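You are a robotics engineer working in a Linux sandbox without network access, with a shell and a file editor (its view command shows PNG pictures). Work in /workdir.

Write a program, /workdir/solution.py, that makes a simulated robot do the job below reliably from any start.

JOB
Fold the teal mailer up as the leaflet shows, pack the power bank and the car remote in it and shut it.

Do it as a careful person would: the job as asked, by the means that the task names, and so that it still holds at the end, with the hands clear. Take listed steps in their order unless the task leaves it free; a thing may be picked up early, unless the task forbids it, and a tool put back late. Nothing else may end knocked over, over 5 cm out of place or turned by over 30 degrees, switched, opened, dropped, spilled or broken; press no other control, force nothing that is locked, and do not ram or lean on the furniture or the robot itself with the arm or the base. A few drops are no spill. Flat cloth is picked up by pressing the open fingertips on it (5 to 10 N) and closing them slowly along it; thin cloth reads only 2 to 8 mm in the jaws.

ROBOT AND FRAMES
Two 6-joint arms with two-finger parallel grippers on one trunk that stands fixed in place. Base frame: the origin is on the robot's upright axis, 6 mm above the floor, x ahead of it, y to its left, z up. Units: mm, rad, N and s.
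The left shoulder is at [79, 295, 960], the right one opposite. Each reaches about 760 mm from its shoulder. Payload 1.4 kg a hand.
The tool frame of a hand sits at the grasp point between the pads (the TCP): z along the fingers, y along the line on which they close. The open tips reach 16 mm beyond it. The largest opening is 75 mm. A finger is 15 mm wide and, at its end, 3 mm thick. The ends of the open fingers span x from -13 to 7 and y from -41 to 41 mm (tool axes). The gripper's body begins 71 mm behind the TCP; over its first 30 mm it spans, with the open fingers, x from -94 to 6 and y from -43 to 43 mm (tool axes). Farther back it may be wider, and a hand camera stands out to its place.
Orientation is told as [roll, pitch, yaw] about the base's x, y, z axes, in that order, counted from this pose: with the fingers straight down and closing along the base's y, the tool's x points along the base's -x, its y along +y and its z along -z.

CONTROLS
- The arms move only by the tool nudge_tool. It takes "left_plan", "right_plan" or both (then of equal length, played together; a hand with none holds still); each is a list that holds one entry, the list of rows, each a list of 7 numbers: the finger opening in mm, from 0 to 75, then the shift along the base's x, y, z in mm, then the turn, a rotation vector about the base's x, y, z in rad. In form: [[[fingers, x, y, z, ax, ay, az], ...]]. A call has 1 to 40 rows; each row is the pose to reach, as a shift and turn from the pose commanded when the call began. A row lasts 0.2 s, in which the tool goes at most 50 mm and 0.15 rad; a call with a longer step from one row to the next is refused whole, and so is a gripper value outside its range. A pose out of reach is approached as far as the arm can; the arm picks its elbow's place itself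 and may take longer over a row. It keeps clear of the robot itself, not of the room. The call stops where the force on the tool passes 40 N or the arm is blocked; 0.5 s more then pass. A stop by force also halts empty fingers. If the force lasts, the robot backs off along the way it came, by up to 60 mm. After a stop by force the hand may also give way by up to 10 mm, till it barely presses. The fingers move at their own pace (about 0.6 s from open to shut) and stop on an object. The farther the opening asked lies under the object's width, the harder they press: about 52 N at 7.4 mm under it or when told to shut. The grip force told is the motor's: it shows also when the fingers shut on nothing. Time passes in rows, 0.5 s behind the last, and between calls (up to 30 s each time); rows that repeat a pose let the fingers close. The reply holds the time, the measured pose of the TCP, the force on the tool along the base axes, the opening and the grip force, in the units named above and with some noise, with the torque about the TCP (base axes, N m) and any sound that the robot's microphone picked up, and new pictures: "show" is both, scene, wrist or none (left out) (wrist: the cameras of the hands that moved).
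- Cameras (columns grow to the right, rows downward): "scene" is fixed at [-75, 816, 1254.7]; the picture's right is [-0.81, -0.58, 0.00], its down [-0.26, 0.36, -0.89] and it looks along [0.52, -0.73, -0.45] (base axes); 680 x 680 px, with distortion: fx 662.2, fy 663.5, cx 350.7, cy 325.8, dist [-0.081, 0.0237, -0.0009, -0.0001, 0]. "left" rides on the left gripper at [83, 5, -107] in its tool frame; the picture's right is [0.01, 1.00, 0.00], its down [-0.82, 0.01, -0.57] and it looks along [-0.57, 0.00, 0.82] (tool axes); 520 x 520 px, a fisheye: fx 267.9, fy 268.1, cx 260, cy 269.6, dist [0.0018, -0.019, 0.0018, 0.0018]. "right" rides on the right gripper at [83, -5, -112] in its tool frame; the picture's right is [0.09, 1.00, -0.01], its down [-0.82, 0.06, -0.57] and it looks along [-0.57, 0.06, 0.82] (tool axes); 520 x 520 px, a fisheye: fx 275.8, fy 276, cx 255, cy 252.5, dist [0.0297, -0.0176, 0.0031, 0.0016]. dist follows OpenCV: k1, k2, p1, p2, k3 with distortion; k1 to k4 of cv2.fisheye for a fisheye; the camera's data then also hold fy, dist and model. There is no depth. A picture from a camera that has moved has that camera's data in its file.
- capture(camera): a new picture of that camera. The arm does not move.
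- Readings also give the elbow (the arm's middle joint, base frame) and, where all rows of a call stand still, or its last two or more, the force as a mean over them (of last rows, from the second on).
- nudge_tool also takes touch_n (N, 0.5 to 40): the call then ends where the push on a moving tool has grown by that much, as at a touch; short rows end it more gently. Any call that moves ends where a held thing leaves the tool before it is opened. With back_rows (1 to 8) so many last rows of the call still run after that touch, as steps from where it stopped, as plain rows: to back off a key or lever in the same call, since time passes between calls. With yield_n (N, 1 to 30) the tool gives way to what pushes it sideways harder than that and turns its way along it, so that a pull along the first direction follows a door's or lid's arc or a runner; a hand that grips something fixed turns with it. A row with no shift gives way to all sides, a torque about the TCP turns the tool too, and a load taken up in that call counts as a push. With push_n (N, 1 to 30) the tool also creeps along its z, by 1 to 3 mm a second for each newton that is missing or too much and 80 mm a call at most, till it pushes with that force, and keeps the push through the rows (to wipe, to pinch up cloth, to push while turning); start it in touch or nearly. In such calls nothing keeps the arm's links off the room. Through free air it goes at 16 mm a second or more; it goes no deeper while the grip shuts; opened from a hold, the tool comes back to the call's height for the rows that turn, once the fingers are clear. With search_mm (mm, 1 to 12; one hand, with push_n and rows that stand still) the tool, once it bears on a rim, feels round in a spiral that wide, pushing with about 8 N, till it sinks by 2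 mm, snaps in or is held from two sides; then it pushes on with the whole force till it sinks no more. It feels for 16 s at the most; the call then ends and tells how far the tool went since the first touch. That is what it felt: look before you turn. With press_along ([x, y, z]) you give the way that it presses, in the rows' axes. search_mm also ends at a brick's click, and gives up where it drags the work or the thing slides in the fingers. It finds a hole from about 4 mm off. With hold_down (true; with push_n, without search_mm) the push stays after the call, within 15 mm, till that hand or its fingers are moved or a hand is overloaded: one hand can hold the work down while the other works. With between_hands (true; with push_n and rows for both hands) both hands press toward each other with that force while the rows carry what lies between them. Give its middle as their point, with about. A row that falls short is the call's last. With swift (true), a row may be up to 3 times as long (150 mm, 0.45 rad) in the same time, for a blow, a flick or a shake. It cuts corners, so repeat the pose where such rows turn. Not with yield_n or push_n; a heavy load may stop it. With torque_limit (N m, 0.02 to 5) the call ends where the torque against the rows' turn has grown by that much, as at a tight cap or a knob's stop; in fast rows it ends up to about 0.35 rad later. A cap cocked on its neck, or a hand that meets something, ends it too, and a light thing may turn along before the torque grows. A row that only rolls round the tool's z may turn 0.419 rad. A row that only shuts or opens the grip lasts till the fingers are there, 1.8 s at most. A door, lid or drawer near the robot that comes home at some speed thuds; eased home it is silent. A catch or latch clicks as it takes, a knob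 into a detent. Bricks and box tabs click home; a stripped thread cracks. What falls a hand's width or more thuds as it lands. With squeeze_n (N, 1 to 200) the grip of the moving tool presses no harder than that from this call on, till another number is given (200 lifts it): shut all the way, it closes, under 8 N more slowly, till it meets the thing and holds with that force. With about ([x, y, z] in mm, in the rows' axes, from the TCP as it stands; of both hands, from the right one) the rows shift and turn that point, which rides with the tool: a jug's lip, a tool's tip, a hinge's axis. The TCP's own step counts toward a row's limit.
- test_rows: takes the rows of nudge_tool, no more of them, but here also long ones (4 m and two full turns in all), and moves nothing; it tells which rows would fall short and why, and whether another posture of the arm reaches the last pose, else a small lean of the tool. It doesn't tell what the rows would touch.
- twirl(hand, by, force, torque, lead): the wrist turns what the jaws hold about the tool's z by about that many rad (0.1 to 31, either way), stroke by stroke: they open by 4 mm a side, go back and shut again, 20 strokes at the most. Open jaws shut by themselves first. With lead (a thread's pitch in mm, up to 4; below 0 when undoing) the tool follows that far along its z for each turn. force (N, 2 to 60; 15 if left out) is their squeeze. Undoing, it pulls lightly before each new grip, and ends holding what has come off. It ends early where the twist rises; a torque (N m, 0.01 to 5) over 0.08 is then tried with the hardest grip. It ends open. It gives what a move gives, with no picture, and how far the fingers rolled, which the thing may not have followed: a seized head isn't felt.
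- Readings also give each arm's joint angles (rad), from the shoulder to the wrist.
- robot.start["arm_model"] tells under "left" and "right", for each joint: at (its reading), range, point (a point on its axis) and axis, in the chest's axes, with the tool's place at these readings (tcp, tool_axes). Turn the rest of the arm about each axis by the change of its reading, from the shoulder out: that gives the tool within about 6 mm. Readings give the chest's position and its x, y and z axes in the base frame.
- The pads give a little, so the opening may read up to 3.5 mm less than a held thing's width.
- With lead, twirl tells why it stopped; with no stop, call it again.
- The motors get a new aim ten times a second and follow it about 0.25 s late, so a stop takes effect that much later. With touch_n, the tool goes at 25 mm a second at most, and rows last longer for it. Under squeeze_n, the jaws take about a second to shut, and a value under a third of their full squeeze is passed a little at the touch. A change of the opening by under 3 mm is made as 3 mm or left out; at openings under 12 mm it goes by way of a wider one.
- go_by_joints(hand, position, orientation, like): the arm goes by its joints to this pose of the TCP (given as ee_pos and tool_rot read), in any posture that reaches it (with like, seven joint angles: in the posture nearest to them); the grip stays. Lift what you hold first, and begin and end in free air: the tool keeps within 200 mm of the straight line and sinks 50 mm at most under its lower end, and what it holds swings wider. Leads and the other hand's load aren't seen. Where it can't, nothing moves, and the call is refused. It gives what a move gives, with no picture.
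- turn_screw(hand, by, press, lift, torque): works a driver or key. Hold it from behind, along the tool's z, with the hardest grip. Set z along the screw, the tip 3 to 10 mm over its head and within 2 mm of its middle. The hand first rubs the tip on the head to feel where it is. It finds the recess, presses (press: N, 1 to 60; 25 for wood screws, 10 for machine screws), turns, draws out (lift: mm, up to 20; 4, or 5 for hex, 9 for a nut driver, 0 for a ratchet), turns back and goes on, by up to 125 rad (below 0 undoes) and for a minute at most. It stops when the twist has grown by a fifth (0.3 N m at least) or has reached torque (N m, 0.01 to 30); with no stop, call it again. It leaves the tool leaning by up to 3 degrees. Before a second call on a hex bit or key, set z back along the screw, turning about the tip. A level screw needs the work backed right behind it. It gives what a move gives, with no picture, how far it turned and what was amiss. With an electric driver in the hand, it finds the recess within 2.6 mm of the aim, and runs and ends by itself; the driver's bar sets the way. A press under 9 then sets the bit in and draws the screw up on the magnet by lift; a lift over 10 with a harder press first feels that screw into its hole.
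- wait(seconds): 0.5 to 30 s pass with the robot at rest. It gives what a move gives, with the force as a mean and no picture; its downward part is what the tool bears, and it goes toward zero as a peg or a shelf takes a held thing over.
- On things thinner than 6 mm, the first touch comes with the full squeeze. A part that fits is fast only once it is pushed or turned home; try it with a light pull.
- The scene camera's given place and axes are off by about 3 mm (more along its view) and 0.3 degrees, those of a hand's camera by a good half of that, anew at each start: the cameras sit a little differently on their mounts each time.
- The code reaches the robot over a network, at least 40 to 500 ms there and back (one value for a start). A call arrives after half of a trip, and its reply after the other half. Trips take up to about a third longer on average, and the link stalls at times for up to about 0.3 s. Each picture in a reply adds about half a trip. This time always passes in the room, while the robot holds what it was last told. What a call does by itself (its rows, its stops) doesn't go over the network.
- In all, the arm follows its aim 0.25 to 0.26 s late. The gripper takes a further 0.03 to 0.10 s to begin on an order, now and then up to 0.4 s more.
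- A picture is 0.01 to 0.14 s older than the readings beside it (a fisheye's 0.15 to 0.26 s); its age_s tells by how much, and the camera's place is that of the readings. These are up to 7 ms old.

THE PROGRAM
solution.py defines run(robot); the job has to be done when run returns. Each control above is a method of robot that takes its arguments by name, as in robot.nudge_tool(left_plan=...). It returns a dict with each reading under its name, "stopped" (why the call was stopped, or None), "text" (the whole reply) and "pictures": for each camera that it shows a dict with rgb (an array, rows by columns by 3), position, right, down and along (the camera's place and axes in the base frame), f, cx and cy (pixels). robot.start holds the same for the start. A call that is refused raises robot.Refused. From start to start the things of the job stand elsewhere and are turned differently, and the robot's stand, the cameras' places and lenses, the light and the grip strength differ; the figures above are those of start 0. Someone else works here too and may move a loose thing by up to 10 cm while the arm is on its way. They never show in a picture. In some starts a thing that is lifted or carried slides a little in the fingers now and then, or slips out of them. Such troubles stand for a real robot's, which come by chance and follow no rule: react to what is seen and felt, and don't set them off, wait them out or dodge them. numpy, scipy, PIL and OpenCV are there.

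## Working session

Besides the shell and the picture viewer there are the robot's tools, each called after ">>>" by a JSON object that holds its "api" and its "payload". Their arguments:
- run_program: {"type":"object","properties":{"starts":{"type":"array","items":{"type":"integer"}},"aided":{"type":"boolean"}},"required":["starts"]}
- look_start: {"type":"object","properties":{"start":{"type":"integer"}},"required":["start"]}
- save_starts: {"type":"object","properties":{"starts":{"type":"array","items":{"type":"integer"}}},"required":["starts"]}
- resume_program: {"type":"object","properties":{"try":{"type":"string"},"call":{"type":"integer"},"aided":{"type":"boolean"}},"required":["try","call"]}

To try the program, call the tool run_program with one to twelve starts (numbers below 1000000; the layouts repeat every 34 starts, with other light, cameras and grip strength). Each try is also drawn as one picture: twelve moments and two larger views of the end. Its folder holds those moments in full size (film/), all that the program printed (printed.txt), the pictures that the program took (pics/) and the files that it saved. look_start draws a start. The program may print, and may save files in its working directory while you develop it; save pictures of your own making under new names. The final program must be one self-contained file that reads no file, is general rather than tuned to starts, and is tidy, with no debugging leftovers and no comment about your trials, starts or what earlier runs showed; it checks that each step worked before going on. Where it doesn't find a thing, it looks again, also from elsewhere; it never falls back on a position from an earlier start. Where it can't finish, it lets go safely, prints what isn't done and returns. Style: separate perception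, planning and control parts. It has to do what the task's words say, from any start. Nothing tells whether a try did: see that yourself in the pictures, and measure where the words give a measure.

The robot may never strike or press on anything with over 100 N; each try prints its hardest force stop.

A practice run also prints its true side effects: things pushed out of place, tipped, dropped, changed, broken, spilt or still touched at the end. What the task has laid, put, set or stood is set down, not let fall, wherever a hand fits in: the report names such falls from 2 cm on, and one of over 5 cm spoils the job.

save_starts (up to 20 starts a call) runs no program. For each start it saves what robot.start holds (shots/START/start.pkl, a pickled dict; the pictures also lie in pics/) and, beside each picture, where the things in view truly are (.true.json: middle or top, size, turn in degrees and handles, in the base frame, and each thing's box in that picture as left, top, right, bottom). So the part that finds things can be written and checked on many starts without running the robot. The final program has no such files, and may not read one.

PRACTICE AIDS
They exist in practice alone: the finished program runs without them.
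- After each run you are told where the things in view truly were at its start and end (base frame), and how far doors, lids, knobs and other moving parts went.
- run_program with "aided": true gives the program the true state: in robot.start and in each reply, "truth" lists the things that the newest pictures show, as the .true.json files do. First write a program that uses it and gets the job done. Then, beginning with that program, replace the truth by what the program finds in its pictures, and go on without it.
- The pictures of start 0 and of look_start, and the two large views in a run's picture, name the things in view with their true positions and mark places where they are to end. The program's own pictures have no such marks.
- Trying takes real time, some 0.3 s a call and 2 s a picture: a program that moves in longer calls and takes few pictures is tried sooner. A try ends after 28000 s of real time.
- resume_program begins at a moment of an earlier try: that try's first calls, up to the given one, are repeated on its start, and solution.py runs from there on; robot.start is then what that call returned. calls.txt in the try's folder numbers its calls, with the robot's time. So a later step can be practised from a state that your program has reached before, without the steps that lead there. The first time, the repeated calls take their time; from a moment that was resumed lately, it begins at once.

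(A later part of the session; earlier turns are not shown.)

```bash
cd /workdir && cat dev/steps.py
```

```text
from ctl import *
DOWN=np.array([0,0,-1.]); UP=-DOWN
def home(g,h):
    s=1 if h==LEFT else -1
    return Way(pose(leaning(180),[330,s*340,g.z+190]))
def drag(g,goal,yaw):
    hub=np.array([0,15,0.]); B=Frame(pose(place=[0,0,g.z]))
    for k in range(8):
        M=g.place(); now=np.degrees(np.arctan2(M[1,0],M[0,0]))
        a=apply(M,hub)*[1,1,0]; d=(np.r_[goal,0]+rz(yaw)@hub)-a; t=wrap(yaw-now)
        if abs(t)<5 and np.linalg.norm(d)<15: return
        t=np.clip(t/.8,-60,60); d=d/.8; d*=min(1,80/np.linalg.norm(d))
        P={}
        for h,s in zip(HANDS,(1,-1)):
            R=leaning(s*135,25); on=tip(0,7)
            ps=[a+d*u+rz(t*(u-.5))@[0,s*88,0] for u in np.linspace(0,1,7)]
            vs=np.gradient(ps,axis=0); vs/=np.linalg.norm(vs,axis=1,keepdims=True)+1
            P[h]=[B.way(ps[0]+UP*40,R,on,0),B.way(ps[0]+UP*8,R,on)],[B.way(ps[0],R,on,force=DOWN*11)]+[B.way(p,R,on,force=DOWN*11+v*7) for p,v in zip(ps,vs)],[B.way(ps[-1],R,on,force=DOWN*5),B.way(ps[-1]+UP*10,R,on),B.way(ps[-1]+UP*40,R,on)]
        for i,v in enumerate((30,8)): g.run({h:P[h][i] for h in HANDS},speed=v,tag='drag' if i==1 else None)
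        up={}
        for h in HANDS:
            T=g.true_pose(h); up[h]=[Way(displaced(T,np.r_[UP*z,0,0,0])) for z in (1,12,45)]
        g.run(up,speed=15,tag=' up')
def scoop(g,h,edge,out,side,width=58,roll=35,lean=8,press=25,sq=10,r0=-2.8,turn=.13,gap=4,behind=13,angles={}):
    """edge: point on the free edge; out: azimuth away from the blank; side: azimuth of the camera"""
    o=rz(out)@[1,0,0]; ax=np.cross(o,UP); V=lambda a:rotation(ax*np.radians(a))@leaning(side,lean)
    sa=-np.sign(V(0)[:,1]@o); op=width+behind+gap; p=np.array(edge,float)-o*(width+behind+1.5)+UP*1.5
    A=lambda op:tip(sa*(op/2+1.5),7); F=Frame(g.place()); f=DOWN*press-o*3
    g.move(h,F.way(p+UP*60,V(r0),A(op),op),F.way(p+UP*25,V(r0),A(op)),dwell=1,squeeze_n=200); F=g.sight(h,angles)
    g.move(h,F.way(p+UP*4,V(r0),A(op)),F.way(p,V(r0),A(op)),F.way(p,V(r0),A(op),force=f),speed=5,tag='press')
    g.move(h,F.way(p,V(r0),A(op-gap-2),op-9,force=f),dwell=3,tag='close')
    p=p+o*3
    g.move(h,F.way(p,V(r0),A(op-11),40,force=f),squeeze_n=sq,dwell=2,tag='squeeze')
    op=g.opening(h)
    g.move(h,*[F.way(p,V(a),A(op),force=f) for a in np.linspace(r0,roll,6)[1:]],turn=turn,tag='  roll')
    T=g.true_pose(h); g.move(h,Way(displaced(T,np.r_[UP*5,0,0,0]),75),squeeze_n=200,dwell=2)
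    g.move(h,F.way(p+UP*50,V(roll),A(op)),F.way(p+UP*60,V(0),A(op)),tag='  up')
    return F
def flatten(g,F,h,p):
    R=leaning(180,5); p=np.array(p,float)
    g.move(h,F.way(p+UP*60,R,opening=0),F.way(p+UP*30,R),F.way(p,R),F.way(p,R),F.way(p,R),F.way(p+UP*40,R),speed=15)
def rise(g,h,z=45,opening=None,**k):
    T=g.true_pose(h); g.move(h,*[Way(displaced(T,np.r_[UP*q,0,0,0]),opening) for q in (1,12,z)],speed=20,**k)
def hold_way(F,lean=45,out=0,op=None,force=None,wall=84,x=-40,z=32):
    R=rx(90-wall)@leaning(180,lean)
    return F.way(np.array([x,-52.5-z*cos(wall),z])+rx(90-wall)@[-.3*out,0,out],R,opening=op,force=force)
def grip_front(g,F,lean=45,wall=84):
    h=F.left
    g.move(h,hold_way(F,lean,100,40,wall=wall),hold_way(F,lean,45,wall=wall),squeeze_n=200)
    g.move(h,hold_way(F,lean,0,wall=wall),speed=15,dwell=1)
    g.move(h,hold_way(F,lean,0,0,wall=wall),dwell=2,tag='grip')
def ear_way(F,s,a,psi,r=38,z=16,n=0,y0=54):
    """s=+1 back ear, -1 front ear"""
    e=np.array([cos(a),-s*sin(a),0]); t=np.array([-sin(a),-s*cos(a),0])
    return F.way(np.array([85,s*y0,z])+e*r-t*5,leaning(psi,50,-90),opening=0,force=t*n)
def back_ear(g,F):
    h=F.right; W=lambda x,y,psi,z:F.way([x,y,z],leaning(psi,50,-90),opening=0)
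    g.move(h,W(200,100,-10,110),W(165,100,-10,55),ear_way(F,1,-60,-8,46))
    g.move(h,*[ear_way(F,1,a,p,r,n=n) for a,p,r,n in ((-30,-5,38,0),(0,-10,38,0),(20,-15,38,1),(45,-25,38,2),(70,-35,38,2),(90,-40,38,2),(115,-45,36,2),(140,-45,34,2),(160,-45,34,2))],speed=12,tag='b160')
    g.move(h,*[ear_way(F,1,a,-45,34) for a in (130,95,60)],W(150,10,-35,50))
def front_ear(g,F):
    h=F.right; W=lambda x,y,psi,z:F.way([x,y,z],leaning(psi,50,-90),opening=0)
    g.move(h,W(165,-40,-20,40),W(160,-105,-20,30),ear_way(F,-1,-60,-20,48),tag='before')
    g.move(h,*[ear_way(F,-1,a,p,r,n=n) for a,p,r,n in ((-30,-20,40,0),(0,-20,38,1),(20,-20,38,1),(45,-20,38,2),(70,-20,38,2),(90,-15,38,2),(115,-10,36,2),(140,-5,34,2),(155,0,34,2))],speed=12,tag='f160')
    g.move(h,*[ear_way(F,-1,a,0,34) for a in (130,95,60)],W(170,-20,0,50),tag='out')
def right_back(g,F):
    h=F.right; W=lambda x,y,psi,z:F.way([x,y,z],leaning(psi,50,-90),opening=0)
    g.move(h,W(170,122,-14,75),W(92,122,-14,80),tag='behind')
    g.move(h,W(92,54,-8,80),speed=12,tag='upright')
    g.move(h,W(92,85,-8,80),W(170,85,-8,75),tag='off')
def tilted(F,a,up):
    s=F.side; return Frame(F.place@pose(place=[-88*s,0,up])@pose(ry(-a*s))@pose(place=[88*s,0,0]),s)
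def side_way(F,x,z,roll,op,force=None,y=-5,lean=35,jaws=None):
    return F.way([x,y,z],ry(roll)@leaning(270,lean),tip(op/2+1.5,4),op if jaws is None else jaws,force)
def side_hold(F,force=None,x=80,z=24,jaws=0):
    return side_way(Frame(F.place,-F.side),x,z,0,9,force,jaws=jaws)
def side_up(g,F,hold):
    h=F.right; arc=lambda a,r,roll,lean,op=0,n=0:side_way(F,88+r*cos(a)+3*sin(a),r*sin(a)-3*cos(a),roll,op,n*np.array([-sin(a),0,cos(a)]),lean=lean)
    g.run({F.left:[hold(tilted(F,6,4),None)],h:[side_way(F,235,50,48,0,lean=10),side_way(F,230,8,48,0,lean=10)]},tag='tilt')
    g.move(h,side_way(F,192,8,48,0,lean=10),speed=15)
    g.run({F.left:[hold(F,DOWN*6)],h:[arc(15,100,48,10)]},tag='down')
    g.move(h,arc(35,95,48,15,0,1),arc(55,92,45,25,0,1.5),arc(75,90,40,35,0,2),arc(90,90,35,35,0,2),speed=15,tag='up')
def side_roll(g,F):
    S=lambda *a,**k:side_way(F,*a,**k); h=F.right
    g.move(h,*[S(*w) for w in ((86,76,35,10,[-5,0,-1]),(78,70,35,20,[-6,0,-4]),(73,64,35,28,[-4,0,-8]),(72,59,35,28,[-2,0,-10]))],speed=6,tag='top',dwell=1)
    g.move(h,*[S(*w) for w in ((60,50,28,38,[1,0,-6]),(58,38,15,36,[1,0,-4]),(64,26,3,28,[0,0,-2]),(70,20,-3,22,None))],speed=8,tag='deep')
    g.move(h,S(78,18,-2,10,[0,0,-3],jaws=0),speed=8,tag='pinch',dwell=4)
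def lid_way(F,out=0,op=None,x=-67,z=115,force=None):
    R=leaning(180,70); return F.way(np.array([x,52.5,z])-R[:,2]*out,R,opening=op,force=force)
def wing_way(F,a,psi,r=38,n=0):
    e=np.array([cos(a),-sin(a),0]); t=np.array([-sin(a),-cos(a),0])
    return F.way(np.array([77.5,52.5,112])+e*r-t*5,leaning(psi,65,-90),opening=0,force=t*n)
def wing(g,F):
    h=F.right; W=lambda x,y,psi,z=112:F.way([x,y,z],leaning(psi,65,-90),opening=0)
    g.move(h,W(170,82,-10),wing_way(F,-30,-8))
    g.move(h,*[wing_way(F,*a) for a in ((0,-10,38,1),(20,-15,38,3),(45,-25,38,3),(70,-35,38,3),(90,-40,38,3),(115,-45,36,3),(140,-50,35,3),(160,-55,35,3),(180,-55,35,4))],speed=12,tag='w180',dwell=2)
    g.move(h,*[wing_way(F,a,-45,34) for a in (130,95,60)],W(150,10,-35),tag='wout')
def tuck_way(F,a,roll,r=42,n=0,x=45):
    e=np.array([0,-sin(a),cos(a)]); t=np.array([0,-cos(a),-sin(a)])
    return F.way(np.array([x,52.5,160])+e*r-t*4,rx(roll)@leaning(0,55),opening=0,force=t*n)
def top_press(g,F):
    h=F.right; T=lambda z,f=0,y=-5:F.way([83,y,z],leaning(270,35),tip(0,7),6,DOWN*f)
    g.move(h,side_way(F,70,70,0,30,y=-30),T(72,y=-15),dwell=2)
    g.move(h,T(61),T(60,10),speed=6,tag='top10'); g.move(h,T(60,18),speed=6,tag='top18'); g.move(h,T(60,25),speed=6,tag='top25')
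    g.move(h,T(62),T(80),side_way(F,150,110,30,30,y=-30),tag='out')
def tuck(g,G):
    R=G.right
    g.move(R,G.way([170,0,220],leaning(-10,55),opening=0),tuck_way(G,-15,0,x=130),tuck_way(G,-15,0),tag='tuck0')
    g.move(R,*[tuck_way(G,a,b,n=n) for a,b,n in ((15,0,2),(40,5,4),(65,10,4),(90,20,4),(115,35,4),(140,50,4))],speed=12,tag='tuck140',dwell=1)
    g.move(R,*[tuck_way(G,a,b) for a,b in ((110,35),(80,20),(50,10))],tuck_way(G,50,10,x=170),tag='tout')
def flaps(g):
    L,R=HANDS; G=Frame(g.place())
    g.move(L,lid_way(G,110,50),lid_way(G,70),squeeze_n=200); g.move(L,lid_way(G),speed=15); g.move(L,lid_way(G,op=0,force=DOWN*3),dwell=3,tag='lid')
    T=lambda a,r=42,n=0,x=50:G.way(np.array([x,52.5,160])+np.array([0,-sin(a),cos(a)])*r-np.array([0,-cos(a),-sin(a)])*5,leaning(np.interp(a,[0,60,140],[0,-10,-55]),45,np.interp(a,[60,140],[-90,-45])),opening=0,force=np.array([0,-cos(a),-sin(a)])*n)
    g.move(R,G.way([170,0,220],leaning(-10,45,-90),opening=0),T(-10,x=130),T(-10),tag='tuck0',squeeze_n=200)
    g.move(R,*[T(a,n=n) for a,n in ((15,2),(40,4),(65,4),(90,4),(115,4),(140,4))],speed=12,tag='tuck140',dwell=1)
    g.move(R,*[T(a) for a in (110,80,50)],T(50,x=170),tag='tout')
    wing(g,G)
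    F=Frame(g.place(),-1); G=Frame(g.place())
    K=lambda x,op,jaws=None:F.way([x,56+op/8,106+(-45-x)*.2],leaning(180,75),tip(op/2+1.5),op if jaws is None else jaws)
    g.move(R,K(-120,35),K(-90,35)); g.move(R,K(-45,35),K(-45,20),speed=12,tag='fork'); g.move(R,K(-45,8,0),dwell=5,squeeze_n=25,tag='pinch')
    g.move(L,lid_way(G,op=30),dwell=2); g.move(L,lid_way(G,90),tag='loff'); F=Frame(g.place(),-1)
    wing(g,F)
    g.move(R,K(-45,35),dwell=2,squeeze_n=200); g.move(R,K(-90,35),K(-150,35),tag='roff')
def shut_way(F,phi,beta,op,n=0,d=70,x=-10,lean=20,off=0):
    u=np.array([0,-sin(phi),cos(phi)]); nn=np.array([0,cos(phi),sin(phi)])
    return F.way(np.array([x,52.5,58])+u*d+nn*(1.5+off),rx(beta)@leaning(180,lean),tip(op/2,7),op,-nn*n)
def corner_way(F,phi,t,n=3,**k):
    half=(180-t)/2; return shut_way(F,phi,phi-half,64*sin(half)+3*cos(half),n,**k)
def corner(phi,d=101.8): return np.array([0,52.5-d*sin(phi),58+d*cos(phi)])
def press_way(F,phi,f=None,lift=0,x=-15):
    lean=np.interp(phi,[0,45,70],[68,68,55]); R=leaning(230,lean); up=-R[:,2]
    slope=np.degrees(np.arctan2(up[2],-up[1])); past=22*np.hypot(*up[1:])
    gap=max(0,past*sin(phi+slope-90))/max(sin(phi),.1)
    a=np.interp(phi,[0,20,60],[12,6,3]); n=2.6/sin(phi+a) if f is None else f
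    return F.way(corner(phi)+[x,0,1.5+gap+lift],R,np.array([7,0,-6.]),0,n*np.array([0,-sin(a),-cos(a)]))
def guide_way(F,phi,t,n=0,s=32,off=0):
    a=phi+t; e=np.array([0,-sin(a),cos(a)]); nn=np.array([0,cos(a),sin(a)])
    return F.way(corner(phi)+[40,0,0]+e*s+nn*(5+off),leaning(-45,50),opening=0,force=-nn*n)
def pack(g,name,extent):
    import cam
    t=cam.load(g.start)[1][name]; c=np.array(t['centre']); Ln,W,H=t['size']; side=1 if c[1]<0 else -1
    F=Frame(g.place(),side); h=F.right; B=Frame(pose(place=[0,0,g.z-1.5])); bank=name=='power bank'
    lean=8 if bank else 35
    to=np.degrees(np.arctan2(-300*side-c[1],60-c[0])); az=to+wrap(t['yaw']-to,180)
    R=leaning(az,lean); on=tip(0,7)+R.T@(rz(az)@[-8 if bank else -1,0,-5])
    P=lambda z,op=None:B.way([*c[:2],z],R,on,op)
    g.move(h,P(130,min(75,W+25)),P(30),squeeze_n=200); g.move(h,P(0),speed=10,dwell=1); g.move(h,P(0,0),dwell=3,tag='grip')
    g.move(h,P(110),tag='lift',carrying=True)
    if bank:
        Q=lambda dx,z,b=0,y=0,op=None:F.way([extent-Ln/2+dx,y,1.5+z],rx(b)@leaning(0,lean),on,op)
        g.move(h,Q(170,110,15,-20),Q(4,85,15,-10),carrying=True); g.move(h,Q(4,60,8,-3),Q(4,25,2),Q(4,3),Q(0,1),Q(0,0),speed=10,tag='down',dwell=2,carrying=True)
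        g.move(h,Q(0,0,op=W+5),dwell=3,tag='open'); g.move(h,Q(0,25,2),Q(0,60,8,-3),Q(0,85,15,-15),speed=15); g.move(h,Q(170,110,15,-40),tag='out')
    else:
        Q=lambda dx,z,b=12,y=2,op=None:F.way([extent-W/2+dx,y,1.5+z+W/2*sin(b)],ry(-b)@leaning(270,lean),on,op)
        g.move(h,Q(130,110,0,-20),Q(-8,80,8,-3),carrying=True); g.move(h,Q(-8,25),Q(0,3),Q(0,0),speed=10,tag='down',dwell=2,carrying=True)
        g.move(h,Q(0,0,op=W+6),dwell=3,tag='open'); g.move(h,Q(-4,20),Q(-8,80,8,-10),speed=15); g.move(h,Q(200,110,0,-30),tag='out')
    for t in g.reply.get('truth',[]):
        if t['name']==name: g.say(name,apply(inverse(g.place()),t['centre']).round(),t['yaw']-g.m['yaw'],t['tilt'])
def fold_way(G,t,op=45,n=0,s=36,x=15,lean=50,off=0,jaws=None):
    e=np.array([0,-sin(t),cos(t)]); nn=np.array([0,cos(t),sin(t)]); F=Frame(G.place,-G.side)
    return F.way(np.array([-x,52.5,160])+e*s+nn*(3+off),leaning(180,lean),tip(-op/2-1.5,7),op if jaws is None else jaws,-nn*n)

def wing_way(F,a,psi,r=38,n=0,off=5):
    e=np.array([cos(a),-sin(a),0]); t=np.array([-sin(a),-cos(a),0])
    return F.way(np.array([77.5,52.5,104])+e*r-t*off,leaning(psi,72,-90),opening=0,force=t*n)
def wing(g,F,end=165,dwell=2):
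    h=F.right; W=lambda x,y,psi,z=104:F.way([x,y,z],leaning(psi,72,-90),opening=0)
    g.move(h,W(170,82,-10),wing_way(F,-30,-8))
    g.move(h,*[wing_way(F,*a) for a in ((0,-10,38,1),(20,-15,38,3),(45,-25,38,3),(70,-35,38,3),(90,-40,38,3),(115,-45,36,3),(140,-50,35,3),(end,-55,35,3))],speed=12,tag='wend',dwell=dwell)
    g.move(h,*[wing_way(F,a,-45,34) for a in (130,95,60)],W(150,10,-35),tag='wout')
def fork_way(F,x,op,jaws=None): return F.way([x,56+op/8,102+(-45-x)*.2],leaning(180,78),tip(op/2+1.5),op if jaws is None else jaws)
def set_wing(g,F):
    h=F.right; W=lambda x,y:F.way([x,y,112],leaning(-75,65),opening=0)
    g.move(h,W(140,-30),W(48,-20),W(48,10)); g.move(h,W(70,10),speed=6,tag='set',dwell=1); g.move(h,W(55,10),W(55,-20),W(140,-40),tag='setout')
def press_way(F,phi,f=None,lift=0,x=-5,back=0):
    lean=np.interp(phi,[0,45,70],[70,70,57]); R=leaning(222,lean); up=-R[:,2]
    slope=np.degrees(np.arctan2(up[2],-up[1])); past=22*np.hypot(*up[1:])
    gap=max(0,past*sin(phi+slope-90))/max(sin(phi),.1)
    a=np.interp(phi,[0,20,60],[12,6,3]); n=2.8/sin(phi+a) if f is None else f
    return F.way(corner(phi)+[x,0,1.5+gap+lift],R,np.array([7,0,-6.]),0,n*np.array([0,-sin(a),-cos(a)])+[0,-back,0])
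def guide_way(F,phi,t,n=0,s=34,off=0):
    a=phi+t; e=np.array([0,-sin(a),cos(a)]); nn=np.array([0,cos(a),sin(a)])
    return F.way(corner(phi)+[22,0,0]+e*s+nn*(5+off),leaning(-42,60),opening=0,force=-nn*n)
def pin_way(F,phi,n=7,off=0,x=-10,d=40):
    nn=np.array([0,cos(phi),sin(phi)])
    return F.way(corner(phi,d)+[x,0,0]+nn*(1.5+off),leaning(215,22,55),tip(0,7),0,-nn*n)
def pin_way(F,phi,n=7,off=0,x=-10,d=40,a=None):
    nn=np.array([0,cos(phi),sin(phi)]); a=(90-phi)/2 if a is None else a
    return F.way(corner(phi,d)+[x,0,0]+nn*(1.5+off),leaning(215,22,55),tip(0,7),0,n*np.array([0,-sin(a),-cos(a)]))
def wedge_way(F,phi,t,n=None,a=None,op=None,s=35,x=0,off=0,rel=-10):
    """front fingertip on the tuck, rear one on the lid"""
    b=phi+t; e=np.array([0,-sin(b),cos(b)]); nn=np.array([0,cos(b),sin(b)])
    if op is None: op=(s*sin(t)-1.5*cos(t)+1.5)/cos(rel)
    if a is None: a=np.interp(phi,[0,20,60],[12,8,3])
    if n is None: n=330/(82*sin(phi+a)+20*cos(phi+a))
    return F.way(corner(phi)+[x,0,0]+e*s+nn*(1.5+off),rx(phi+rel)@leaning(180,np.interp(phi,[0,50],[50,25])),tip(-op/2,7),op,n*np.array([0,-sin(a),-cos(a)]))
```

```bash
cd /workdir && cat dev/see.py
```

```text
from ctl import *
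from scipy.ndimage import map_coordinates
from scipy.optimize import least_squares

# ---------------------------------------------------------------- the mailer's shape
# Mailer frame: origin in the middle of the floor's thickness, x to the box's right, y toward the lid.

CARD = 3.0
WALL = 58.0
FRONT, BACK, SIDE = -52.5, 52.5, 88.3
LID, TUCK, TUCK_END, SIDE_END = 110.5, 212.3, 263.5, 210.3

Panel = namedtuple('Panel', 'parent point axis outline')


def panels():
    """Each panel's parent, crease and outline in the flat blank."""
    def whole(half):
        return half + [(-x, y) for x, y in half[::-1]]

    found = {
        'floor': (None, (0, 0), (1, 0), whole([(SIDE, FRONT), (SIDE, BACK)])),
        'front': ('floor', (0, FRONT), (-1, 0), whole([(3, -101), (7, -103.5), (9.2, -106.6), (10, -110.5), (85, -110.5), (85, FRONT)])),
        'back': ('floor', (0, BACK), (1, 0), whole([(85, BACK), (85, LID)])),
        'lid': ('back', (0, LID), (1, 0), whole([(77.5, LID), (77.5, TUCK)])),
        'tuck': ('lid', (0, TUCK), (1, 0), whole([(72.8, TUCK), (72.8, 243), (71, 251), (67, 257.5), (61, 262), (53, 264)])),
    }
    for name, s in ((LEFT, -1), (RIGHT, 1)):
        for part, parent, crease, outline in (
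                ('front ear', 'front', 85, [(85, -108.5), (109, -106.8), (133.5, -92.2), (133.5, -58), (131, -55.5), (85, -55.5)]),
                ('back ear', 'back', 85, [(85, 55.5), (131, 55.5), (133.5, 58), (133.5, 92.2), (109, 106.8), (85, 108.5)]),
                ('outer', 'floor', SIDE, [(SIDE, -54), (146.3, -54), (146.3, 54), (SIDE, 54)]),
                ('top', name + ' outer', 146.3, [(146.3, -50), (153.2, -50), (153.2, 50), (146.3, 50)]),
                ('inner', name + ' top', 153.2, [(153.2, -49.7), (209.2, -46.7), (209.2, 46.7), (153.2, 49.7)]),
                ('wing', 'lid', 77.5, [(77.5, 112.5), (92, 117.2), (106, 127.6), (117.3, 141.6), (126.2, 156.3), (126.2, 188.6), (77.5, 205.9)])):
            found[name + ' ' + part] = (parent, (s * crease, 0), (0, -s), [(s * x, y) for x, y in outline][::s])
    return {name: Panel(parent, np.r_[point, 0.0], np.r_[axis, 0.0], np.c_[outline, np.zeros(len(outline))])
            for name, (parent, point, axis, outline) in found.items()}


def rim(outline, step, inset=0.0):
    """Points along an outline, with their outward normals."""
    points, normals = [], []
    for a, b in zip(outline, np.roll(outline, -1, axis=0)):
        length = np.linalg.norm(b - a)
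        along = (b - a) / length
        if length > 3 * inset:
            for distance in np.linspace(inset, length - inset, int(length / step) + 2):
                points.append(a + along * distance)
                normals.append([along[1], -along[0], 0])
    return np.array(points), np.array(normals)


PANELS = panels()
CONTOURS = {name: rim(panel.outline, 15)[0] for name, panel in PANELS.items()}
EDGES = {name: rim(panel.outline, 5, 2.5) for name, panel in PANELS.items()}


def unfold(angles):
    """Where each panel lies in the mailer frame, for crease angles in degrees."""
    placed = {None: np.eye(4)}
    for name, panel in PANELS.items():
        turn = rotation(panel.axis * np.radians(angles.get(name, 0)))
        placed[name] = placed[panel.parent] @ pose(turn, panel.point - turn @ panel.point)
    return placed


# ---------------------------------------------------------------- perception

class NotSeen(Exception):
    """The pictures do not show what was looked for."""


def gripper_parts(opening):
    """Corner points of the convex parts of a hand, in its tool frame."""
    finger = np.array([(7, 0, 16), (-4, 0, 16), (7, 3, 16), (-4, 3, 16), (7, 0, -53), (7, 21, -53), (7, 20, -41),
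                       (-55, 0, -31), (-55, 14, -31), (-55, 21, -53)], float) + [0, opening / 2, 0]
    body = np.array([(x, y, z) for x in (-98, 8) for y in (-62, 62) for z in (-42, -100)], float)
    return [finger, finger * [1, -1, 1], body]


class View:
    """A hand camera's picture, with what is known about the hand when it was taken."""

    def __init__(self, picture, hand, read, joints, opening):
        self.hand, self.joints, self.lens = hand, joints, picture
        u, _, v = np.linalg.svd(np.array([picture['right'], picture['down'], picture['along']]).T)
        self.mount = inverse(read) @ pose(u @ v, picture['position'])
        self.rgb = cv2.GaussianBlur(picture['rgb'].astype(np.float32), (0, 0), 0.7)
        red, green, blue = np.moveaxis(self.rgb, 2, 0)
        self.strength = np.clip(green - red, -8, None)
        self.teal = ((green - red) / (green + red + 10) > 0.15) & (blue < 1.25 * green + 3) & (blue > 0.7 * green)
        self.clear = self.unhidden(opening)

    def project(self, points):
        """Pixels of points given in the camera's axes."""
        radius = np.maximum(np.hypot(points[..., 0], points[..., 1]), 1e-9)
        angle = np.arctan2(radius, points[..., 2])
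        scale = angle * np.polyval([*self.lens['dist'][::-1], 1], np.minimum(angle, 1.3) ** 2) / radius
        return points[..., :2] * scale[..., None] * [self.lens['f'], self.lens['fy']] + [self.lens['cx'], self.lens['cy']] + 0.7

    def unhidden(self, opening):
        """Mask of the pixels that show neither the hand itself nor the lens's rim."""
        mask = np.zeros(self.teal.shape, np.uint8)
        cv2.circle(mask, (int(self.lens['cx']), int(self.lens['cy'])), int(1.03 * self.lens['f']), 1, -1)
        for part in gripper_parts(opening):
            blend = np.linspace(0, 1, 6)[:, None, None, None]
            filled = (part[:, None] * blend + part[None] * (1 - blend)).reshape(-1, 3)
            pixels = self.project(apply(inverse(self.mount), filled))
            cv2.fillConvexPoly(mask, cv2.convexHull(pixels.astype(np.int32)), 0)
        return cv2.erode(mask, np.ones((13, 13), np.uint8), borderValue=0) > 0

    @staticmethod
    def sample(image, pixels, order=0):
        return map_coordinates(image, [pixels[..., 1], pixels[..., 0]], order=order)

    def silhouette(self, camera, placed, names=PANELS):
        """Mask of the panels, seen by a camera whose pose is given in the mailer frame."""
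        mask = np.zeros(self.teal.shape, np.uint8)
        for name in names:
            pixels = self.project(apply(inverse(camera) @ placed[name], CONTOURS[name]))
            cv2.fillPoly(mask, [np.round(pixels * 8).astype(np.int32)], 1, shift=3)
        return mask > 0

    def match_edges(self, camera, angles, reach, names=PANELS):
        """For each panel: its points on the silhouette, the pixels where the teal ends near them, and the normals there."""
        placed, matches = unfold(angles), {}
        covered = self.silhouette(camera, placed)
        steps = np.arange(-reach - 2.5, reach + 2.51, 0.25)
        for name in names:
            seen = inverse(camera) @ placed[name]
            points, outward = EDGES[name]
            points = points + [0, 0, np.sign(inverse(seen)[2, 3]) * CARD / 2]
            pixels = self.project(apply(seen, points))
            along = self.project(apply(seen, points + np.cross([0, 0, 1], outward))) - pixels
            normals = along[:, ::-1] * [1, -1] / (np.linalg.norm(along, axis=1, keepdims=True) + 1e-9)
            normals *= np.sign(((self.project(apply(seen, points + outward)) - pixels) * normals).sum(1))[:, None]
            line = pixels[:, None] + normals[:, None] * steps[:, None]
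            strength, teal, clear = self.sample(self.strength, line, 1), self.sample(self.teal, line), self.sample(self.clear, line)
            drop = (strength[:, 8:-12] - strength[:, 12:-8]) * (teal & clear)[:, :-20] * (~teal & clear)[:, 20:]
            best = (drop * np.exp(-0.5 * (steps[10:-10] / reach) ** 2)).argmax(1)
            window = np.take_along_axis(strength, best[:, None] + np.arange(21), 1)
            share = (window.mean(1) - window[:, -1]) / np.maximum(window[:, 0] - window[:, -1], 1)
            offset = steps[10:-10][best] + 5.25 * (np.clip(share, 0.2, 0.8) - 0.425)
            beyond = pixels[:, None] + normals[:, None] * np.array([3, 6, 9, 12])[:, None]
            good = (drop[np.arange(len(best)), best] > 3) & ~self.sample(covered, beyond).any(1) & self.sample(self.clear, pixels)
            matches[name] = points[good], (pixels + normals * offset[:, None])[good], normals[good]
        return matches

    def edge_errors(self, camera, angles, matches):
        placed, seen = unfold(angles), inverse(camera)
        return np.concatenate([((self.project(apply(seen @ placed[name], points)) - pixels) * normals).sum(1)
                               for name, (points, pixels, normals) in matches.items()])

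    def ground(self, camera, grid):
        """Pixels of a grid of points, for a camera posed in the same frame."""
        return self.project(apply(inverse(camera), grid))


def robust_step(errors, size, prior, scale):
    """One Gauss-Newton step from zero under a Cauchy loss; gives the step, its information matrix and the residuals."""
    base = errors(np.zeros(size))
    if len(base) < 25:
        raise NotSeen('the outline of the mailer is not in view')
    deviation, pull = prior
    jacobian = np.array([(errors(np.eye(size)[k] * deviation * 1e-3) - base) * 1e3 for k in range(size)]).T
    step = np.zeros(size)
    for _ in range(8):
        weighted = jacobian.T / (1 + ((base + jacobian @ step) / scale) ** 2) / (2 * scale) ** 2
        information = weighted @ jacobian + np.eye(size)
        step = np.linalg.solve(information, pull / deviation - weighted @ base)
    return step * deviation, information / np.outer(deviation, deviation), base + jacobian @ step


def locate_camera(view, camera, angles, reaches, spread=(30, 30, 30, 0.1, 0.1, 0.1)):
    """The camera's pose in the mailer frame, fitted to the outline, and its covariance."""
    expected = camera
    for reach in reaches:
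        prior = np.array(spread), difference(expected, camera)
        matches = view.match_edges(camera, angles, reach)
        step, information, residuals = robust_step(
            lambda change: view.edge_errors(displaced(camera, change), angles, matches), 6, prior, 0.2 * reach)
        camera = displaced(camera, step)
    view.stat = len(residuals), np.median(np.abs(residuals))
    if len(residuals) < 80 or np.median(np.abs(residuals)) > 0.7:
        raise NotSeen('the outline of the mailer does not fit')
    return camera, np.linalg.inv(information)


def find_blank(view, camera, height):
    """Rough place of the flat blank, by matching its shape to the teal seen on the table's plane."""
    cell, half = 5, 60
    xs, ys = np.arange(-150, 1000, cell), np.arange(-700, 700, cell)
    pixels = view.ground(camera, np.stack(np.meshgrid(xs, ys, [height]), -1)[:, :, 0])
    evidence = (view.sample(view.clear, pixels) * (2.0 * view.sample(view.teal, pixels) - 1)).astype(np.float32)
    best = (0, None)
    for yaw in range(0, 360, 4):
        shape = np.zeros((2 * half + 1,) * 2, np.float32)
        for panel in PANELS.values():
            cv2.fillPoly(shape, [np.round((panel.outline @ rz(yaw).T)[:, :2] / cell + half).astype(np.int32)], 1)
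        _, score, _, (column, row) = cv2.minMaxLoc(cv2.matchTemplate(evidence, shape / shape.sum(), cv2.TM_CCORR))
        if score > best[0]:
            best = score, pose(rz(yaw), [xs[column + half], ys[row + half], height])
    if best[0] < 0.35:
        raise NotSeen('no flat teal mailer is in view')
    return best[1]


class Calibration:
    """Joint offsets, camera mounts, the table's height and the blank's places, adjusted to all sightings so far."""

    SPREAD = np.array([0.015] * 3 + [0.05, 0.015, 0.06] + [0.015] * 3 + [6, 4, 3, 0.008, 0.015, 0.01] + [2, 2, 3] + [0.005] * 3)
    SLACK = np.diag([0.4] * 3 + [0.002] * 3) ** 2

    def __init__(self, arms, height):
        self.arms, self.height = arms, height
        self.errors = {hand: np.zeros(len(self.SPREAD)) for hand in HANDS}
        self.places, self.sightings = [], []

    def camera(self, view, errors=None):
        errors = self.errors[view.hand] if errors is None else errors
        return self.arms[view.hand].true_pose(view.joints, errors) @ view.mount @ pose(rotation(errors[18:]), errors[15:18])

    def place(self, planar, height=None):
        return pose(rz(planar[2]), [planar[0], planar[1], self.height if height is None else height])

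    def add(self, view, camera, covariance):
        """Take in a camera pose measured against the blank at its latest place."""
        weight = np.linalg.cholesky(np.linalg.inv(covariance + self.SLACK)).T
        self.sightings.append((view, camera, weight, len(self.places) - 1))
        count = len(self.SPREAD)

        def split(values):
            errors = dict(zip(HANDS, values[:2 * count].reshape(2, -1) * self.SPREAD))
            return errors, values[2 * count], values[2 * count + 1:].reshape(-1, 3)

        def misfit(values):
            errors, height, places = split(values)
            return np.concatenate([values[:2 * count]] + [
                weight @ difference(inverse(self.place(places[index], height)) @ self.camera(view, errors[view.hand]), camera)
                for view, camera, weight, index in self.sightings])

        start = np.concatenate([self.errors[hand] / self.SPREAD for hand in HANDS] + [[self.height], *self.places])
        solved = least_squares(misfit, start, loss='soft_l1', f_scale=2, x_scale='jac', max_nfev=12)
        self.errors, self.height, places = split(solved.x)
        self.places = list(places)
        for hand in HANDS:
            self.arms[hand].errors = self.errors[hand][:15]
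```

```bash
cd /workdir && for r in 027_start27 028_start27 034_start27 036_start27 049_start27 050_start27 054_start27 057_start27 061_start27 065_start27; do echo "=== $r"; head -3 runs/$r/calls.txt | cut -c1-150; tail -1 runs/$r/calls.txt | cut -c1-150; cat runs/$r/solution.py; done
```

```text
=== 027_start27
1 2.8 s nudge_tool
2 5.9 s nudge_tool
3 6.0 s capture
57 78.4 s capture
import sys; sys.path.insert(0,'/workdir/dev')
from dbg import *
from steps import *
def run(robot):
  g=DRig(robot); out=[]
  def shot(h,tag):
      r=robot.capture(camera=h); out.append((tag,h,r['pictures'][h],g.read_pose(h),g.joints(h),g.opening(h),g.ordered[h],g.reply[h+'_force'],g.reply[h+'_torque'])); pickle.dump(out,open('views.pkl','wb'))
  B=Frame(pose(place=[0,0,g.z])); c=apply(g.place(),[0,40,0])*[1,1,0]
  g.run({h:[Way(pose(leaning(180),[280,s*400,g.z+200]))] for h,s in zip(HANDS,(1,-1))})
  for h,s in zip(HANDS,(1,-1)):
    g.move(h,Way(pose(leaning(180-s*30,8),[370,s*90,g.z+220]),75),dwell=1); shot(h,'high')
    d=np.array([60,s*300,0])-c; az=np.degrees(np.arctan2(d[1],d[0])); u=d/np.linalg.norm(d)
    for a,l,sp,z,back in ((0,10,0,70,0),(0,10,80,80,0),(0,45,85,70,40),(70,40,0,110,0),(75,40,-75,80,40),(0,-15,0,90,100),(0,30,0,130,130),(-75,40,75,80,40),(-70,40,0,110,0),(0,45,-85,70,40),(0,10,-80,80,0),(0,0,0,170,110)):
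        R=leaning(az+a,l,sp)
        for k in range(12):
            w=B.way(c+u*(back+k*20)+UP*z+R[:,0]*[1,1,0]*(110 if sp==0 and a else 0),R)
            if g.reaches(h,[w],.12): break
        try: g.move(h,w,dwell=1,speed=40,turn=.14); shot(h,(a,l,sp,k))
        except Halted as e: g.say('HALT',h,a,l,sp,e)
    g.move(h,Way(pose(leaning(180),[280,s*400,g.z+200]),0),dwell=3); shot(h,'shut')
=== 028_start27
1 2.4 s nudge_tool
2 6.1 s nudge_tool
3 13.1 s nudge_tool
27 71.1 s capture
import sys; sys.path.insert(0,'/workdir/dev')
from dbg import *
from steps import *
def run(robot):
  g=DRig(robot)
  try:
    g.run({h:[home(g,h)] for h in HANDS})
    drag(g,[400,-55],0)
    g.run({h:[home(g,h)] for h in HANDS},tag='home'); g.snap('scene')
  except Halted as e: g.say('HALT',e)
=== 034_start27
1 2.4 s nudge_tool
2 6.1 s nudge_tool
3 13.1 s nudge_tool
58 127.5 s nudge_tool
import sys; sys.path.insert(0,'/workdir/dev')
from dbg import *
from steps import *
def run(robot):
  g=DRig(robot); L,R=HANDS
  try:
    for k in range(3):
      if g.ang.get('fw',0)<13: scoop(g,R,[-25,-110.5,0],-90,180,angles={'front':g.ang.get('fw',0)})
    if g.ang['fw']<13: return
    F=Frame(g.place()); RL=rx(-35)@leaning(180,10); RR=lambda b:rx(b)@leaning(180,5)
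    g.run({L:[F.way([0,12,40],RL,tip(0,7),0)],R:[F.way([-25,-130,60],RR(20),tip(),0),F.way([-25,-125,15],RR(48),tip(),0)]},dwell=1)
    an={'front':g.ang.get('fw',20)}; FR=g.sight(R,an); FL=Frame(g.place())
    g.move(L,FL.way([0,12,8],RL,tip(0,7)),FL.way([0,12,1.5],RL,tip(0,7),force=DOWN*22),speed=6,tag='hold')
    arc=lambda a,b,r=46:FR.way([-25,FRONT-r*cos(a),r*sin(a)],RR(b),tip(3))
    g.move(R,FR.way([-25,-118,6],RR(48),tip(3)),arc(7,48),speed=8,tag='under',show='wrist')
    for a in ((20,48),(40,48),(60,48),(80,48),(100,45),(120,40),(140,35),(155,30),(168,30)): g.move(R,arc(*a),speed=8,tag='arc%d'%a[0],dwell=2)
    g.snap('scene')
    g.move(R,arc(140,35),arc(110,40),arc(80,45),arc(60,45,60),speed=15,tag='off',show='wrist')
    g.move(L,FL.way([0,12,5],RL,tip(0,7)),FL.way([0,12,60],RL,tip(0,7)))
    for k in range(3):
      if g.ang.get('tf',0)<13: scoop(g,L,[0,264,0],90,180,width=52,angles={'front':g.ang['fw']})
  except Halted as e: g.say('HALT',e)
=== 036_start27
1 2.4 s nudge_tool
2 6.1 s nudge_tool
3 13.1 s nudge_tool
68 156.8 s nudge_tool
import sys; sys.path.insert(0,'/workdir/dev')
from dbg import *
from steps import *
def run(robot):
  g=DRig(robot); L,R=HANDS
  try:
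    F=Frame(g.place()); RH=leaning(260,35,10); RP=lambda b:rx(-b)@leaning(180,5); P=np.array([190,0,1.5])
    g.run({R:[F.way([100,-150,100],RH,tip(0,7),0),F.way(P+UP*60,RH,tip(0,7)),F.way(P+UP*15,RH,tip(0,7))],L:[F.way([30,290,60],RP(20),tip(),0),F.way([30,280,15],RP(48),tip(),0)]},dwell=1)
    g.move(R,F.way(P,RH,tip(0,7)),F.way(P,RH,tip(0,7),force=DOWN*16),speed=6,tag='hold')
    arc=lambda a,b,r=46,n=0:F.way([20,BACK+r*cos(a),r*sin(a)],RP(b),tip(-3),force=n*np.array([0,-sin(a),cos(a)]))
    g.move(L,F.way([30,272,6],RP(48),tip(-3)),F.way([30,253,6],RP(48),tip(-3)),speed=8,tag='under')
    g.move(L,*[arc(*a) for a in ((10,48,196),(25,48,188),(45,45,182),(65,45,170),(85,45,150),(100,45,140),(115,45,135),(135,45,130))],speed=15,tag='long',show='scene')
    for a in ((138,45,90),(140,40,48,3),(150,30,48,6),(160,25,48,10),(165,20,48,14)): g.move(L,arc(*a),speed=8,tag='arc%d'%a[0],dwell=2,show='scene' if a[0] in (140,165) else 'none')
    g.move(L,arc(140,30),arc(110,48),arc(80,48),arc(50,48,60),arc(30,48,130),speed=15,tag='off',show='scene')
  except Halted as e: g.say('HALT',e)
=== 049_start27
1 2.4 s nudge_tool
2 6.1 s nudge_tool
3 13.1 s nudge_tool
103 243.4 s nudge_tool
import sys; sys.path.insert(0,'/workdir/dev')
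from dbg import *
from steps import *
def run(robot):
  g=DRig(robot); L,R=HANDS
  try:
    F=Frame(g.place()); RP=lambda b:rx(-b)@leaning(180,5)
    arc=lambda a,b,r=46,n=0,t=None:F.way([20,BACK+r*cos(a),r*sin(a)],RP(b),tip(-3),force=n*np.array([0,-sin(t or a),cos(t or a)]))
    for a,n in ((165,17),(168,20),(170,23),(170,26)):
      if g.ang['bw']<155: g.move(L,arc(a,15,48,n,155),speed=8,tag='arc%d'%n,dwell=2)
    g.move(L,arc(140,40,48,2),arc(120,45),arc(100,48),arc(80,48),arc(60,48),arc(30,48,130),speed=15,tag='off')
    rise(g,R); g.move(R,F.way([170,-130,130],leaning(240,30)),home(g,R))
    F=Frame(g.place())
    g.move(L,F.way([-60,170,200],leaning(170,15)),F.way([-80,100,245],leaning(170,25)),F.way([-90,-30,245],leaning(170,30)))
    grip_front(g,F,25)
    y0=g.m['yaw']; c0=np.array(g.m['centre'][:2])
    Fs=[Frame(pose(rz(y0+(-90-y0)*u),[*(c0+(np.array([410,0])-c0)*u),g.z])) for u in np.linspace(0,1,8)]
    g.move(L,*[hold_way(f,25,3) for f in Fs],hold_way(Fs[-1],25,0,force=DOWN*6),turn=.08,tag='turn')
    if 'mock' in os.getcwd(): g.place=lambda:Fs[-1].place
    F=Frame(g.place()); back_ear(g,F); front_ear(g,F)
    g.move(L,hold_way(F,25,0,30),dwell=2); g.move(L,hold_way(F,25,60),home(g,L),tag='off')
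    F=Frame(g.place(),-1)
    g.move(R,F.way([-120,-60,150],leaning(200,40)))
    grip_front(g,F,45); back_ear(g,F); front_ear(g,F); right_back(g,F); side_up(g,F,lambda f,force:hold_way(f,45,wall=89,force=force))
  except Halted as e: g.say('HALT',e)
=== 050_start27
1 2.4 s nudge_tool
2 6.1 s nudge_tool
3 13.1 s nudge_tool
123 278.0 s nudge_tool
import sys; sys.path.insert(0,'/workdir/dev')
from dbg import *
from steps import *
def run(robot):
  g=DRig(robot); L,R=HANDS
  try:
    F=Frame(g.place(),-1); h=L; G=Frame(g.place())
    S=lambda *a,**k:side_way(F,*a,**k)
    arc=lambda a,r,roll,lean,op=0,n=0:side_way(F,88+r*cos(a)+3*sin(a),r*sin(a)-3*cos(a),roll,op,n*np.array([-sin(a),0,cos(a)]),lean=lean)
    g.move(h,arc(97,70,35,35,0,3),speed=10,tag='more')
    g.move(h,arc(75,90,40,35),arc(55,92,45,25),arc(30,95,48,15),arc(22,140,48,15),F.way([220,110,65],leaning(-14,50,-90)),tag='rest')
    right_back(g,F)
    g.move(h,F.way([220,85,65],leaning(-14,50,-90)),arc(22,140,48,15),arc(30,95,48,15))
    g.move(h,arc(55,92,45,25,0,1),arc(75,90,40,35,0,1.5),arc(90,90,35,35,0,2),speed=15,tag='up')
    for w in ((86,76,35,10,[-5,0,-1]),(78,70,35,20,[-6,0,-4]),(73,64,35,28,[-4,0,-8]),(72,59,35,28,[-2,0,-11]),(72,56,35,28,[0,0,-13]),(66,50,28,32,[1,0,-8]),(64,38,15,30,[1,0,-5]),(68,30,0,24,[0,0,-3]),(74,26,-4,19,None),(79,22,-4,14,None),(81,18,-4,10,[0,0,-5]),(81,12,-2,7,[0,0,-15])):
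        g.move(h,S(*w),speed=6,tag=str(w[:2]),dwell=1)
    g.move(h,S(68,20,-5,34),tag='open',dwell=3)
  except Halted as e: g.say('HALT',e)
=== 054_start27
1 2.4 s nudge_tool
2 6.1 s nudge_tool
3 13.1 s nudge_tool
151 324.9 s nudge_tool
import sys; sys.path.insert(0,'/workdir/dev')
from dbg import *
from steps import *
def run(robot):
  g=DRig(robot); L,R=HANDS
  try:
    G=Frame(g.place()); S=lambda *a,**k:side_way(G,*a,**k)
    def go(*w,**k):
      g.move(R,S(*w,**k),speed=6,dwell=1); a=g.ang; r=g.reply; o,t,i=a['row'],a['rwt'],a['riw']
      g.say(g.n,w[:4],G.locate(g.true_pose(R),tip(r['right_opening']/2+1.5,4)).round(),'o%.1f/%.0f Fz%.0f'%(r['right_opening'],r['right_grip_force'],r['right_force'][2]),o,t,i,'tab x%.1f z%.1f'%(88.3+58*cos(o)+6.9*cos(o+t)+59*cos(o+t+i),58*sin(o)+6.9*sin(o+t)+59*sin(o+t+i)))
    g.move(R,S(78,26,0,14),squeeze_n=4)
    go(79,26,0,10,jaws=0); go(79,26,0,10,jaws=0)
    for z,f in ((24,4),(20,7),(16,9)): go(79,z,0,10,[0,0,-f],jaws=0)
    go(78,12,0,12,[0,0,-4],jaws=20); go(74,14,0,20); go(74,14,0,20)
    top_press(g,G)
  except Halted as e: g.say('HALT',e)
=== 057_start27
1 2.4 s nudge_tool
2 6.1 s nudge_tool
3 13.1 s nudge_tool
198 435.9 s capture
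import sys; sys.path.insert(0,'/workdir/dev')
from dbg import *
from steps import *
def run(robot):
  g=DRig(robot); L,R=HANDS
  try:
    F=Frame(g.place(),-1); S=lambda *a,**k:side_way(F,*a,**k)
    g.move(L,S(74,24,0,22),dwell=2); g.move(L,S(70,70,0,30,y=-30),S(150,110,30,30,y=-30),S(280,130,0,30,y=-30),tag='lout')
    E=(90+35+2)/2
    pack(g,'car remote',E); pack(g,'power bank',E); g.snap(L)
    for t in g.reply.get('truth',[]):
      if 'inside' in t['name']: g.say(t)
    flaps(g)
    G=Frame(g.place()); K=lambda x,op,jaws=None:G.way([x,56+op/8,106+(-45-x)*.2],leaning(180,75),tip(op/2+1.5),op if jaws is None else jaws)
    g.move(L,K(-120,35),K(-90,35)); g.move(L,K(-45,35),K(-45,20),speed=12,tag='fork'); g.move(L,K(-45,8,0),dwell=5,squeeze_n=25,tag='pinch')
    g.move(L,K(-45,35),dwell=2,squeeze_n=200); g.move(L,K(-90,35),K(-150,35),tag='loff'); g.snap(L,R)
  except Halted as e: g.say('HALT',e)
=== 061_start27
1 2.4 s nudge_tool
2 6.1 s nudge_tool
3 13.1 s nudge_tool
229 524.7 s capture
import sys; sys.path.insert(0,'/workdir/dev')
from dbg import *
from steps import *
def run(robot):
  g=DRig(robot); L,R=HANDS
  try:
    for s in (-1,1): set_wing(g,Frame(g.place(),s))
    G=Frame(g.place()); B=lambda *p:G.way(p,leaning(-42,60),opening=0)
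    g.move(L,press_way(G,0,0,25,-160),press_way(G,0,0,25),press_way(G,-2,0,3),tag='over')
    for ps in ((0,10,18),(24,30),(38,),(44,)): g.move(L,*[press_way(G,p,back=1.2) for p in ps],speed=8,tag='phi%d'%ps[-1])
    G2=Frame(g.place())
    g.move(R,B(120,-90,150),guide_way(G2,45,60,off=15,s=42),guide_way(G2,45,65,s=42),speed=15,tag='tuck')
    for p,t,n,f,b in ((45,80,2.5,1.5,1.3),(46,95,3.5,1.5,2),(48,112,4.5,1.8,2.8),(58,114,4.5,2.3,2.8),(66,114,4.5,2.6,2.6)): g.run({L:[press_way(G,p,f,back=b)],R:[guide_way(G2,p,t,n,42 if p<60 else 37)]},speed=8,tag='c%d,%d'%(p,t),dwell=1)
    g.snap(L)
    g.run({L:[press_way(G,70)],R:[B(40,-70,80),B(100,-110,80)]},speed=15,tag='boff')
    for p,n in ((80,5),(88,7),(90,10)): g.move(L,press_way(G,p,n),speed=6,tag='phi%d'%p,dwell=2)
    for n in (16,22): g.move(L,press_way(G,90,n,back=-n/5),speed=6,tag='f%d'%n,dwell=2)
    g.snap(R); g.n+=1; robot.wait(seconds=10)
    for p in (90,85,75,60): g.move(L,press_way(G,p,0),speed=6,tag='back%d'%p,dwell=2)
    g.n+=1; robot.wait(seconds=20); g.move(L,press_way(G,60,0,40,-100),tag='end'); g.say(g.ang)
    g.snap(R)
  except Halted as e: g.say('HALT',e)
=== 065_start27
1 2.4 s nudge_tool
2 6.1 s nudge_tool
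3 13.1 s nudge_tool
224 486.4 s capture
import sys; sys.path.insert(0,'/workdir/dev')
from dbg import *
from steps import *
def run(robot):
  g=DRig(robot); L,R=HANDS
  try:
    G=Frame(g.place()); W=lambda *a,**k:wedge_way(G,*a,**k)
    g.move(R,G.way([200,-30,90],leaning(-10,65),opening=0))
    g.move(L,W(0,65,0,op=50,off=25,x=-170,rel=0),W(0,65,0,op=50,off=20,rel=0),W(-2,68,0,op=50,rel=0),tag='over')
    for p,t,n,op in ((0,85,4,48),(2,105,6,42),(5,124,8,None)): g.move(L,W(p,t,n,0,op),speed=8,dwell=1,tag='t%d'%t)
    g.snap(R)
    for p in (15,28,42,55,68): g.move(L,W(p,124),speed=8,tag='p%d'%p)
    g.snap(R)
    if g.ang['tf']<106: return
    g.move(L,shut_way(G,70,35,45,3,d=80,x=0),shut_way(G,74,0,70,3,d=80,x=0),speed=8,tag='open')
    for p,n in ((80,6),(88,7),(90,12),(90,22)): g.move(L,shut_way(G,p,0,70,n,d=80,x=0),speed=6,tag='phi%d'%p,dwell=2)
    for p in (90,85,75,60): g.move(L,shut_way(G,p,0,70,d=80,x=0),speed=6,tag='back%d'%p,dwell=2)
    g.snap(R)
  except Halted as e: g.say('HALT',e)
```

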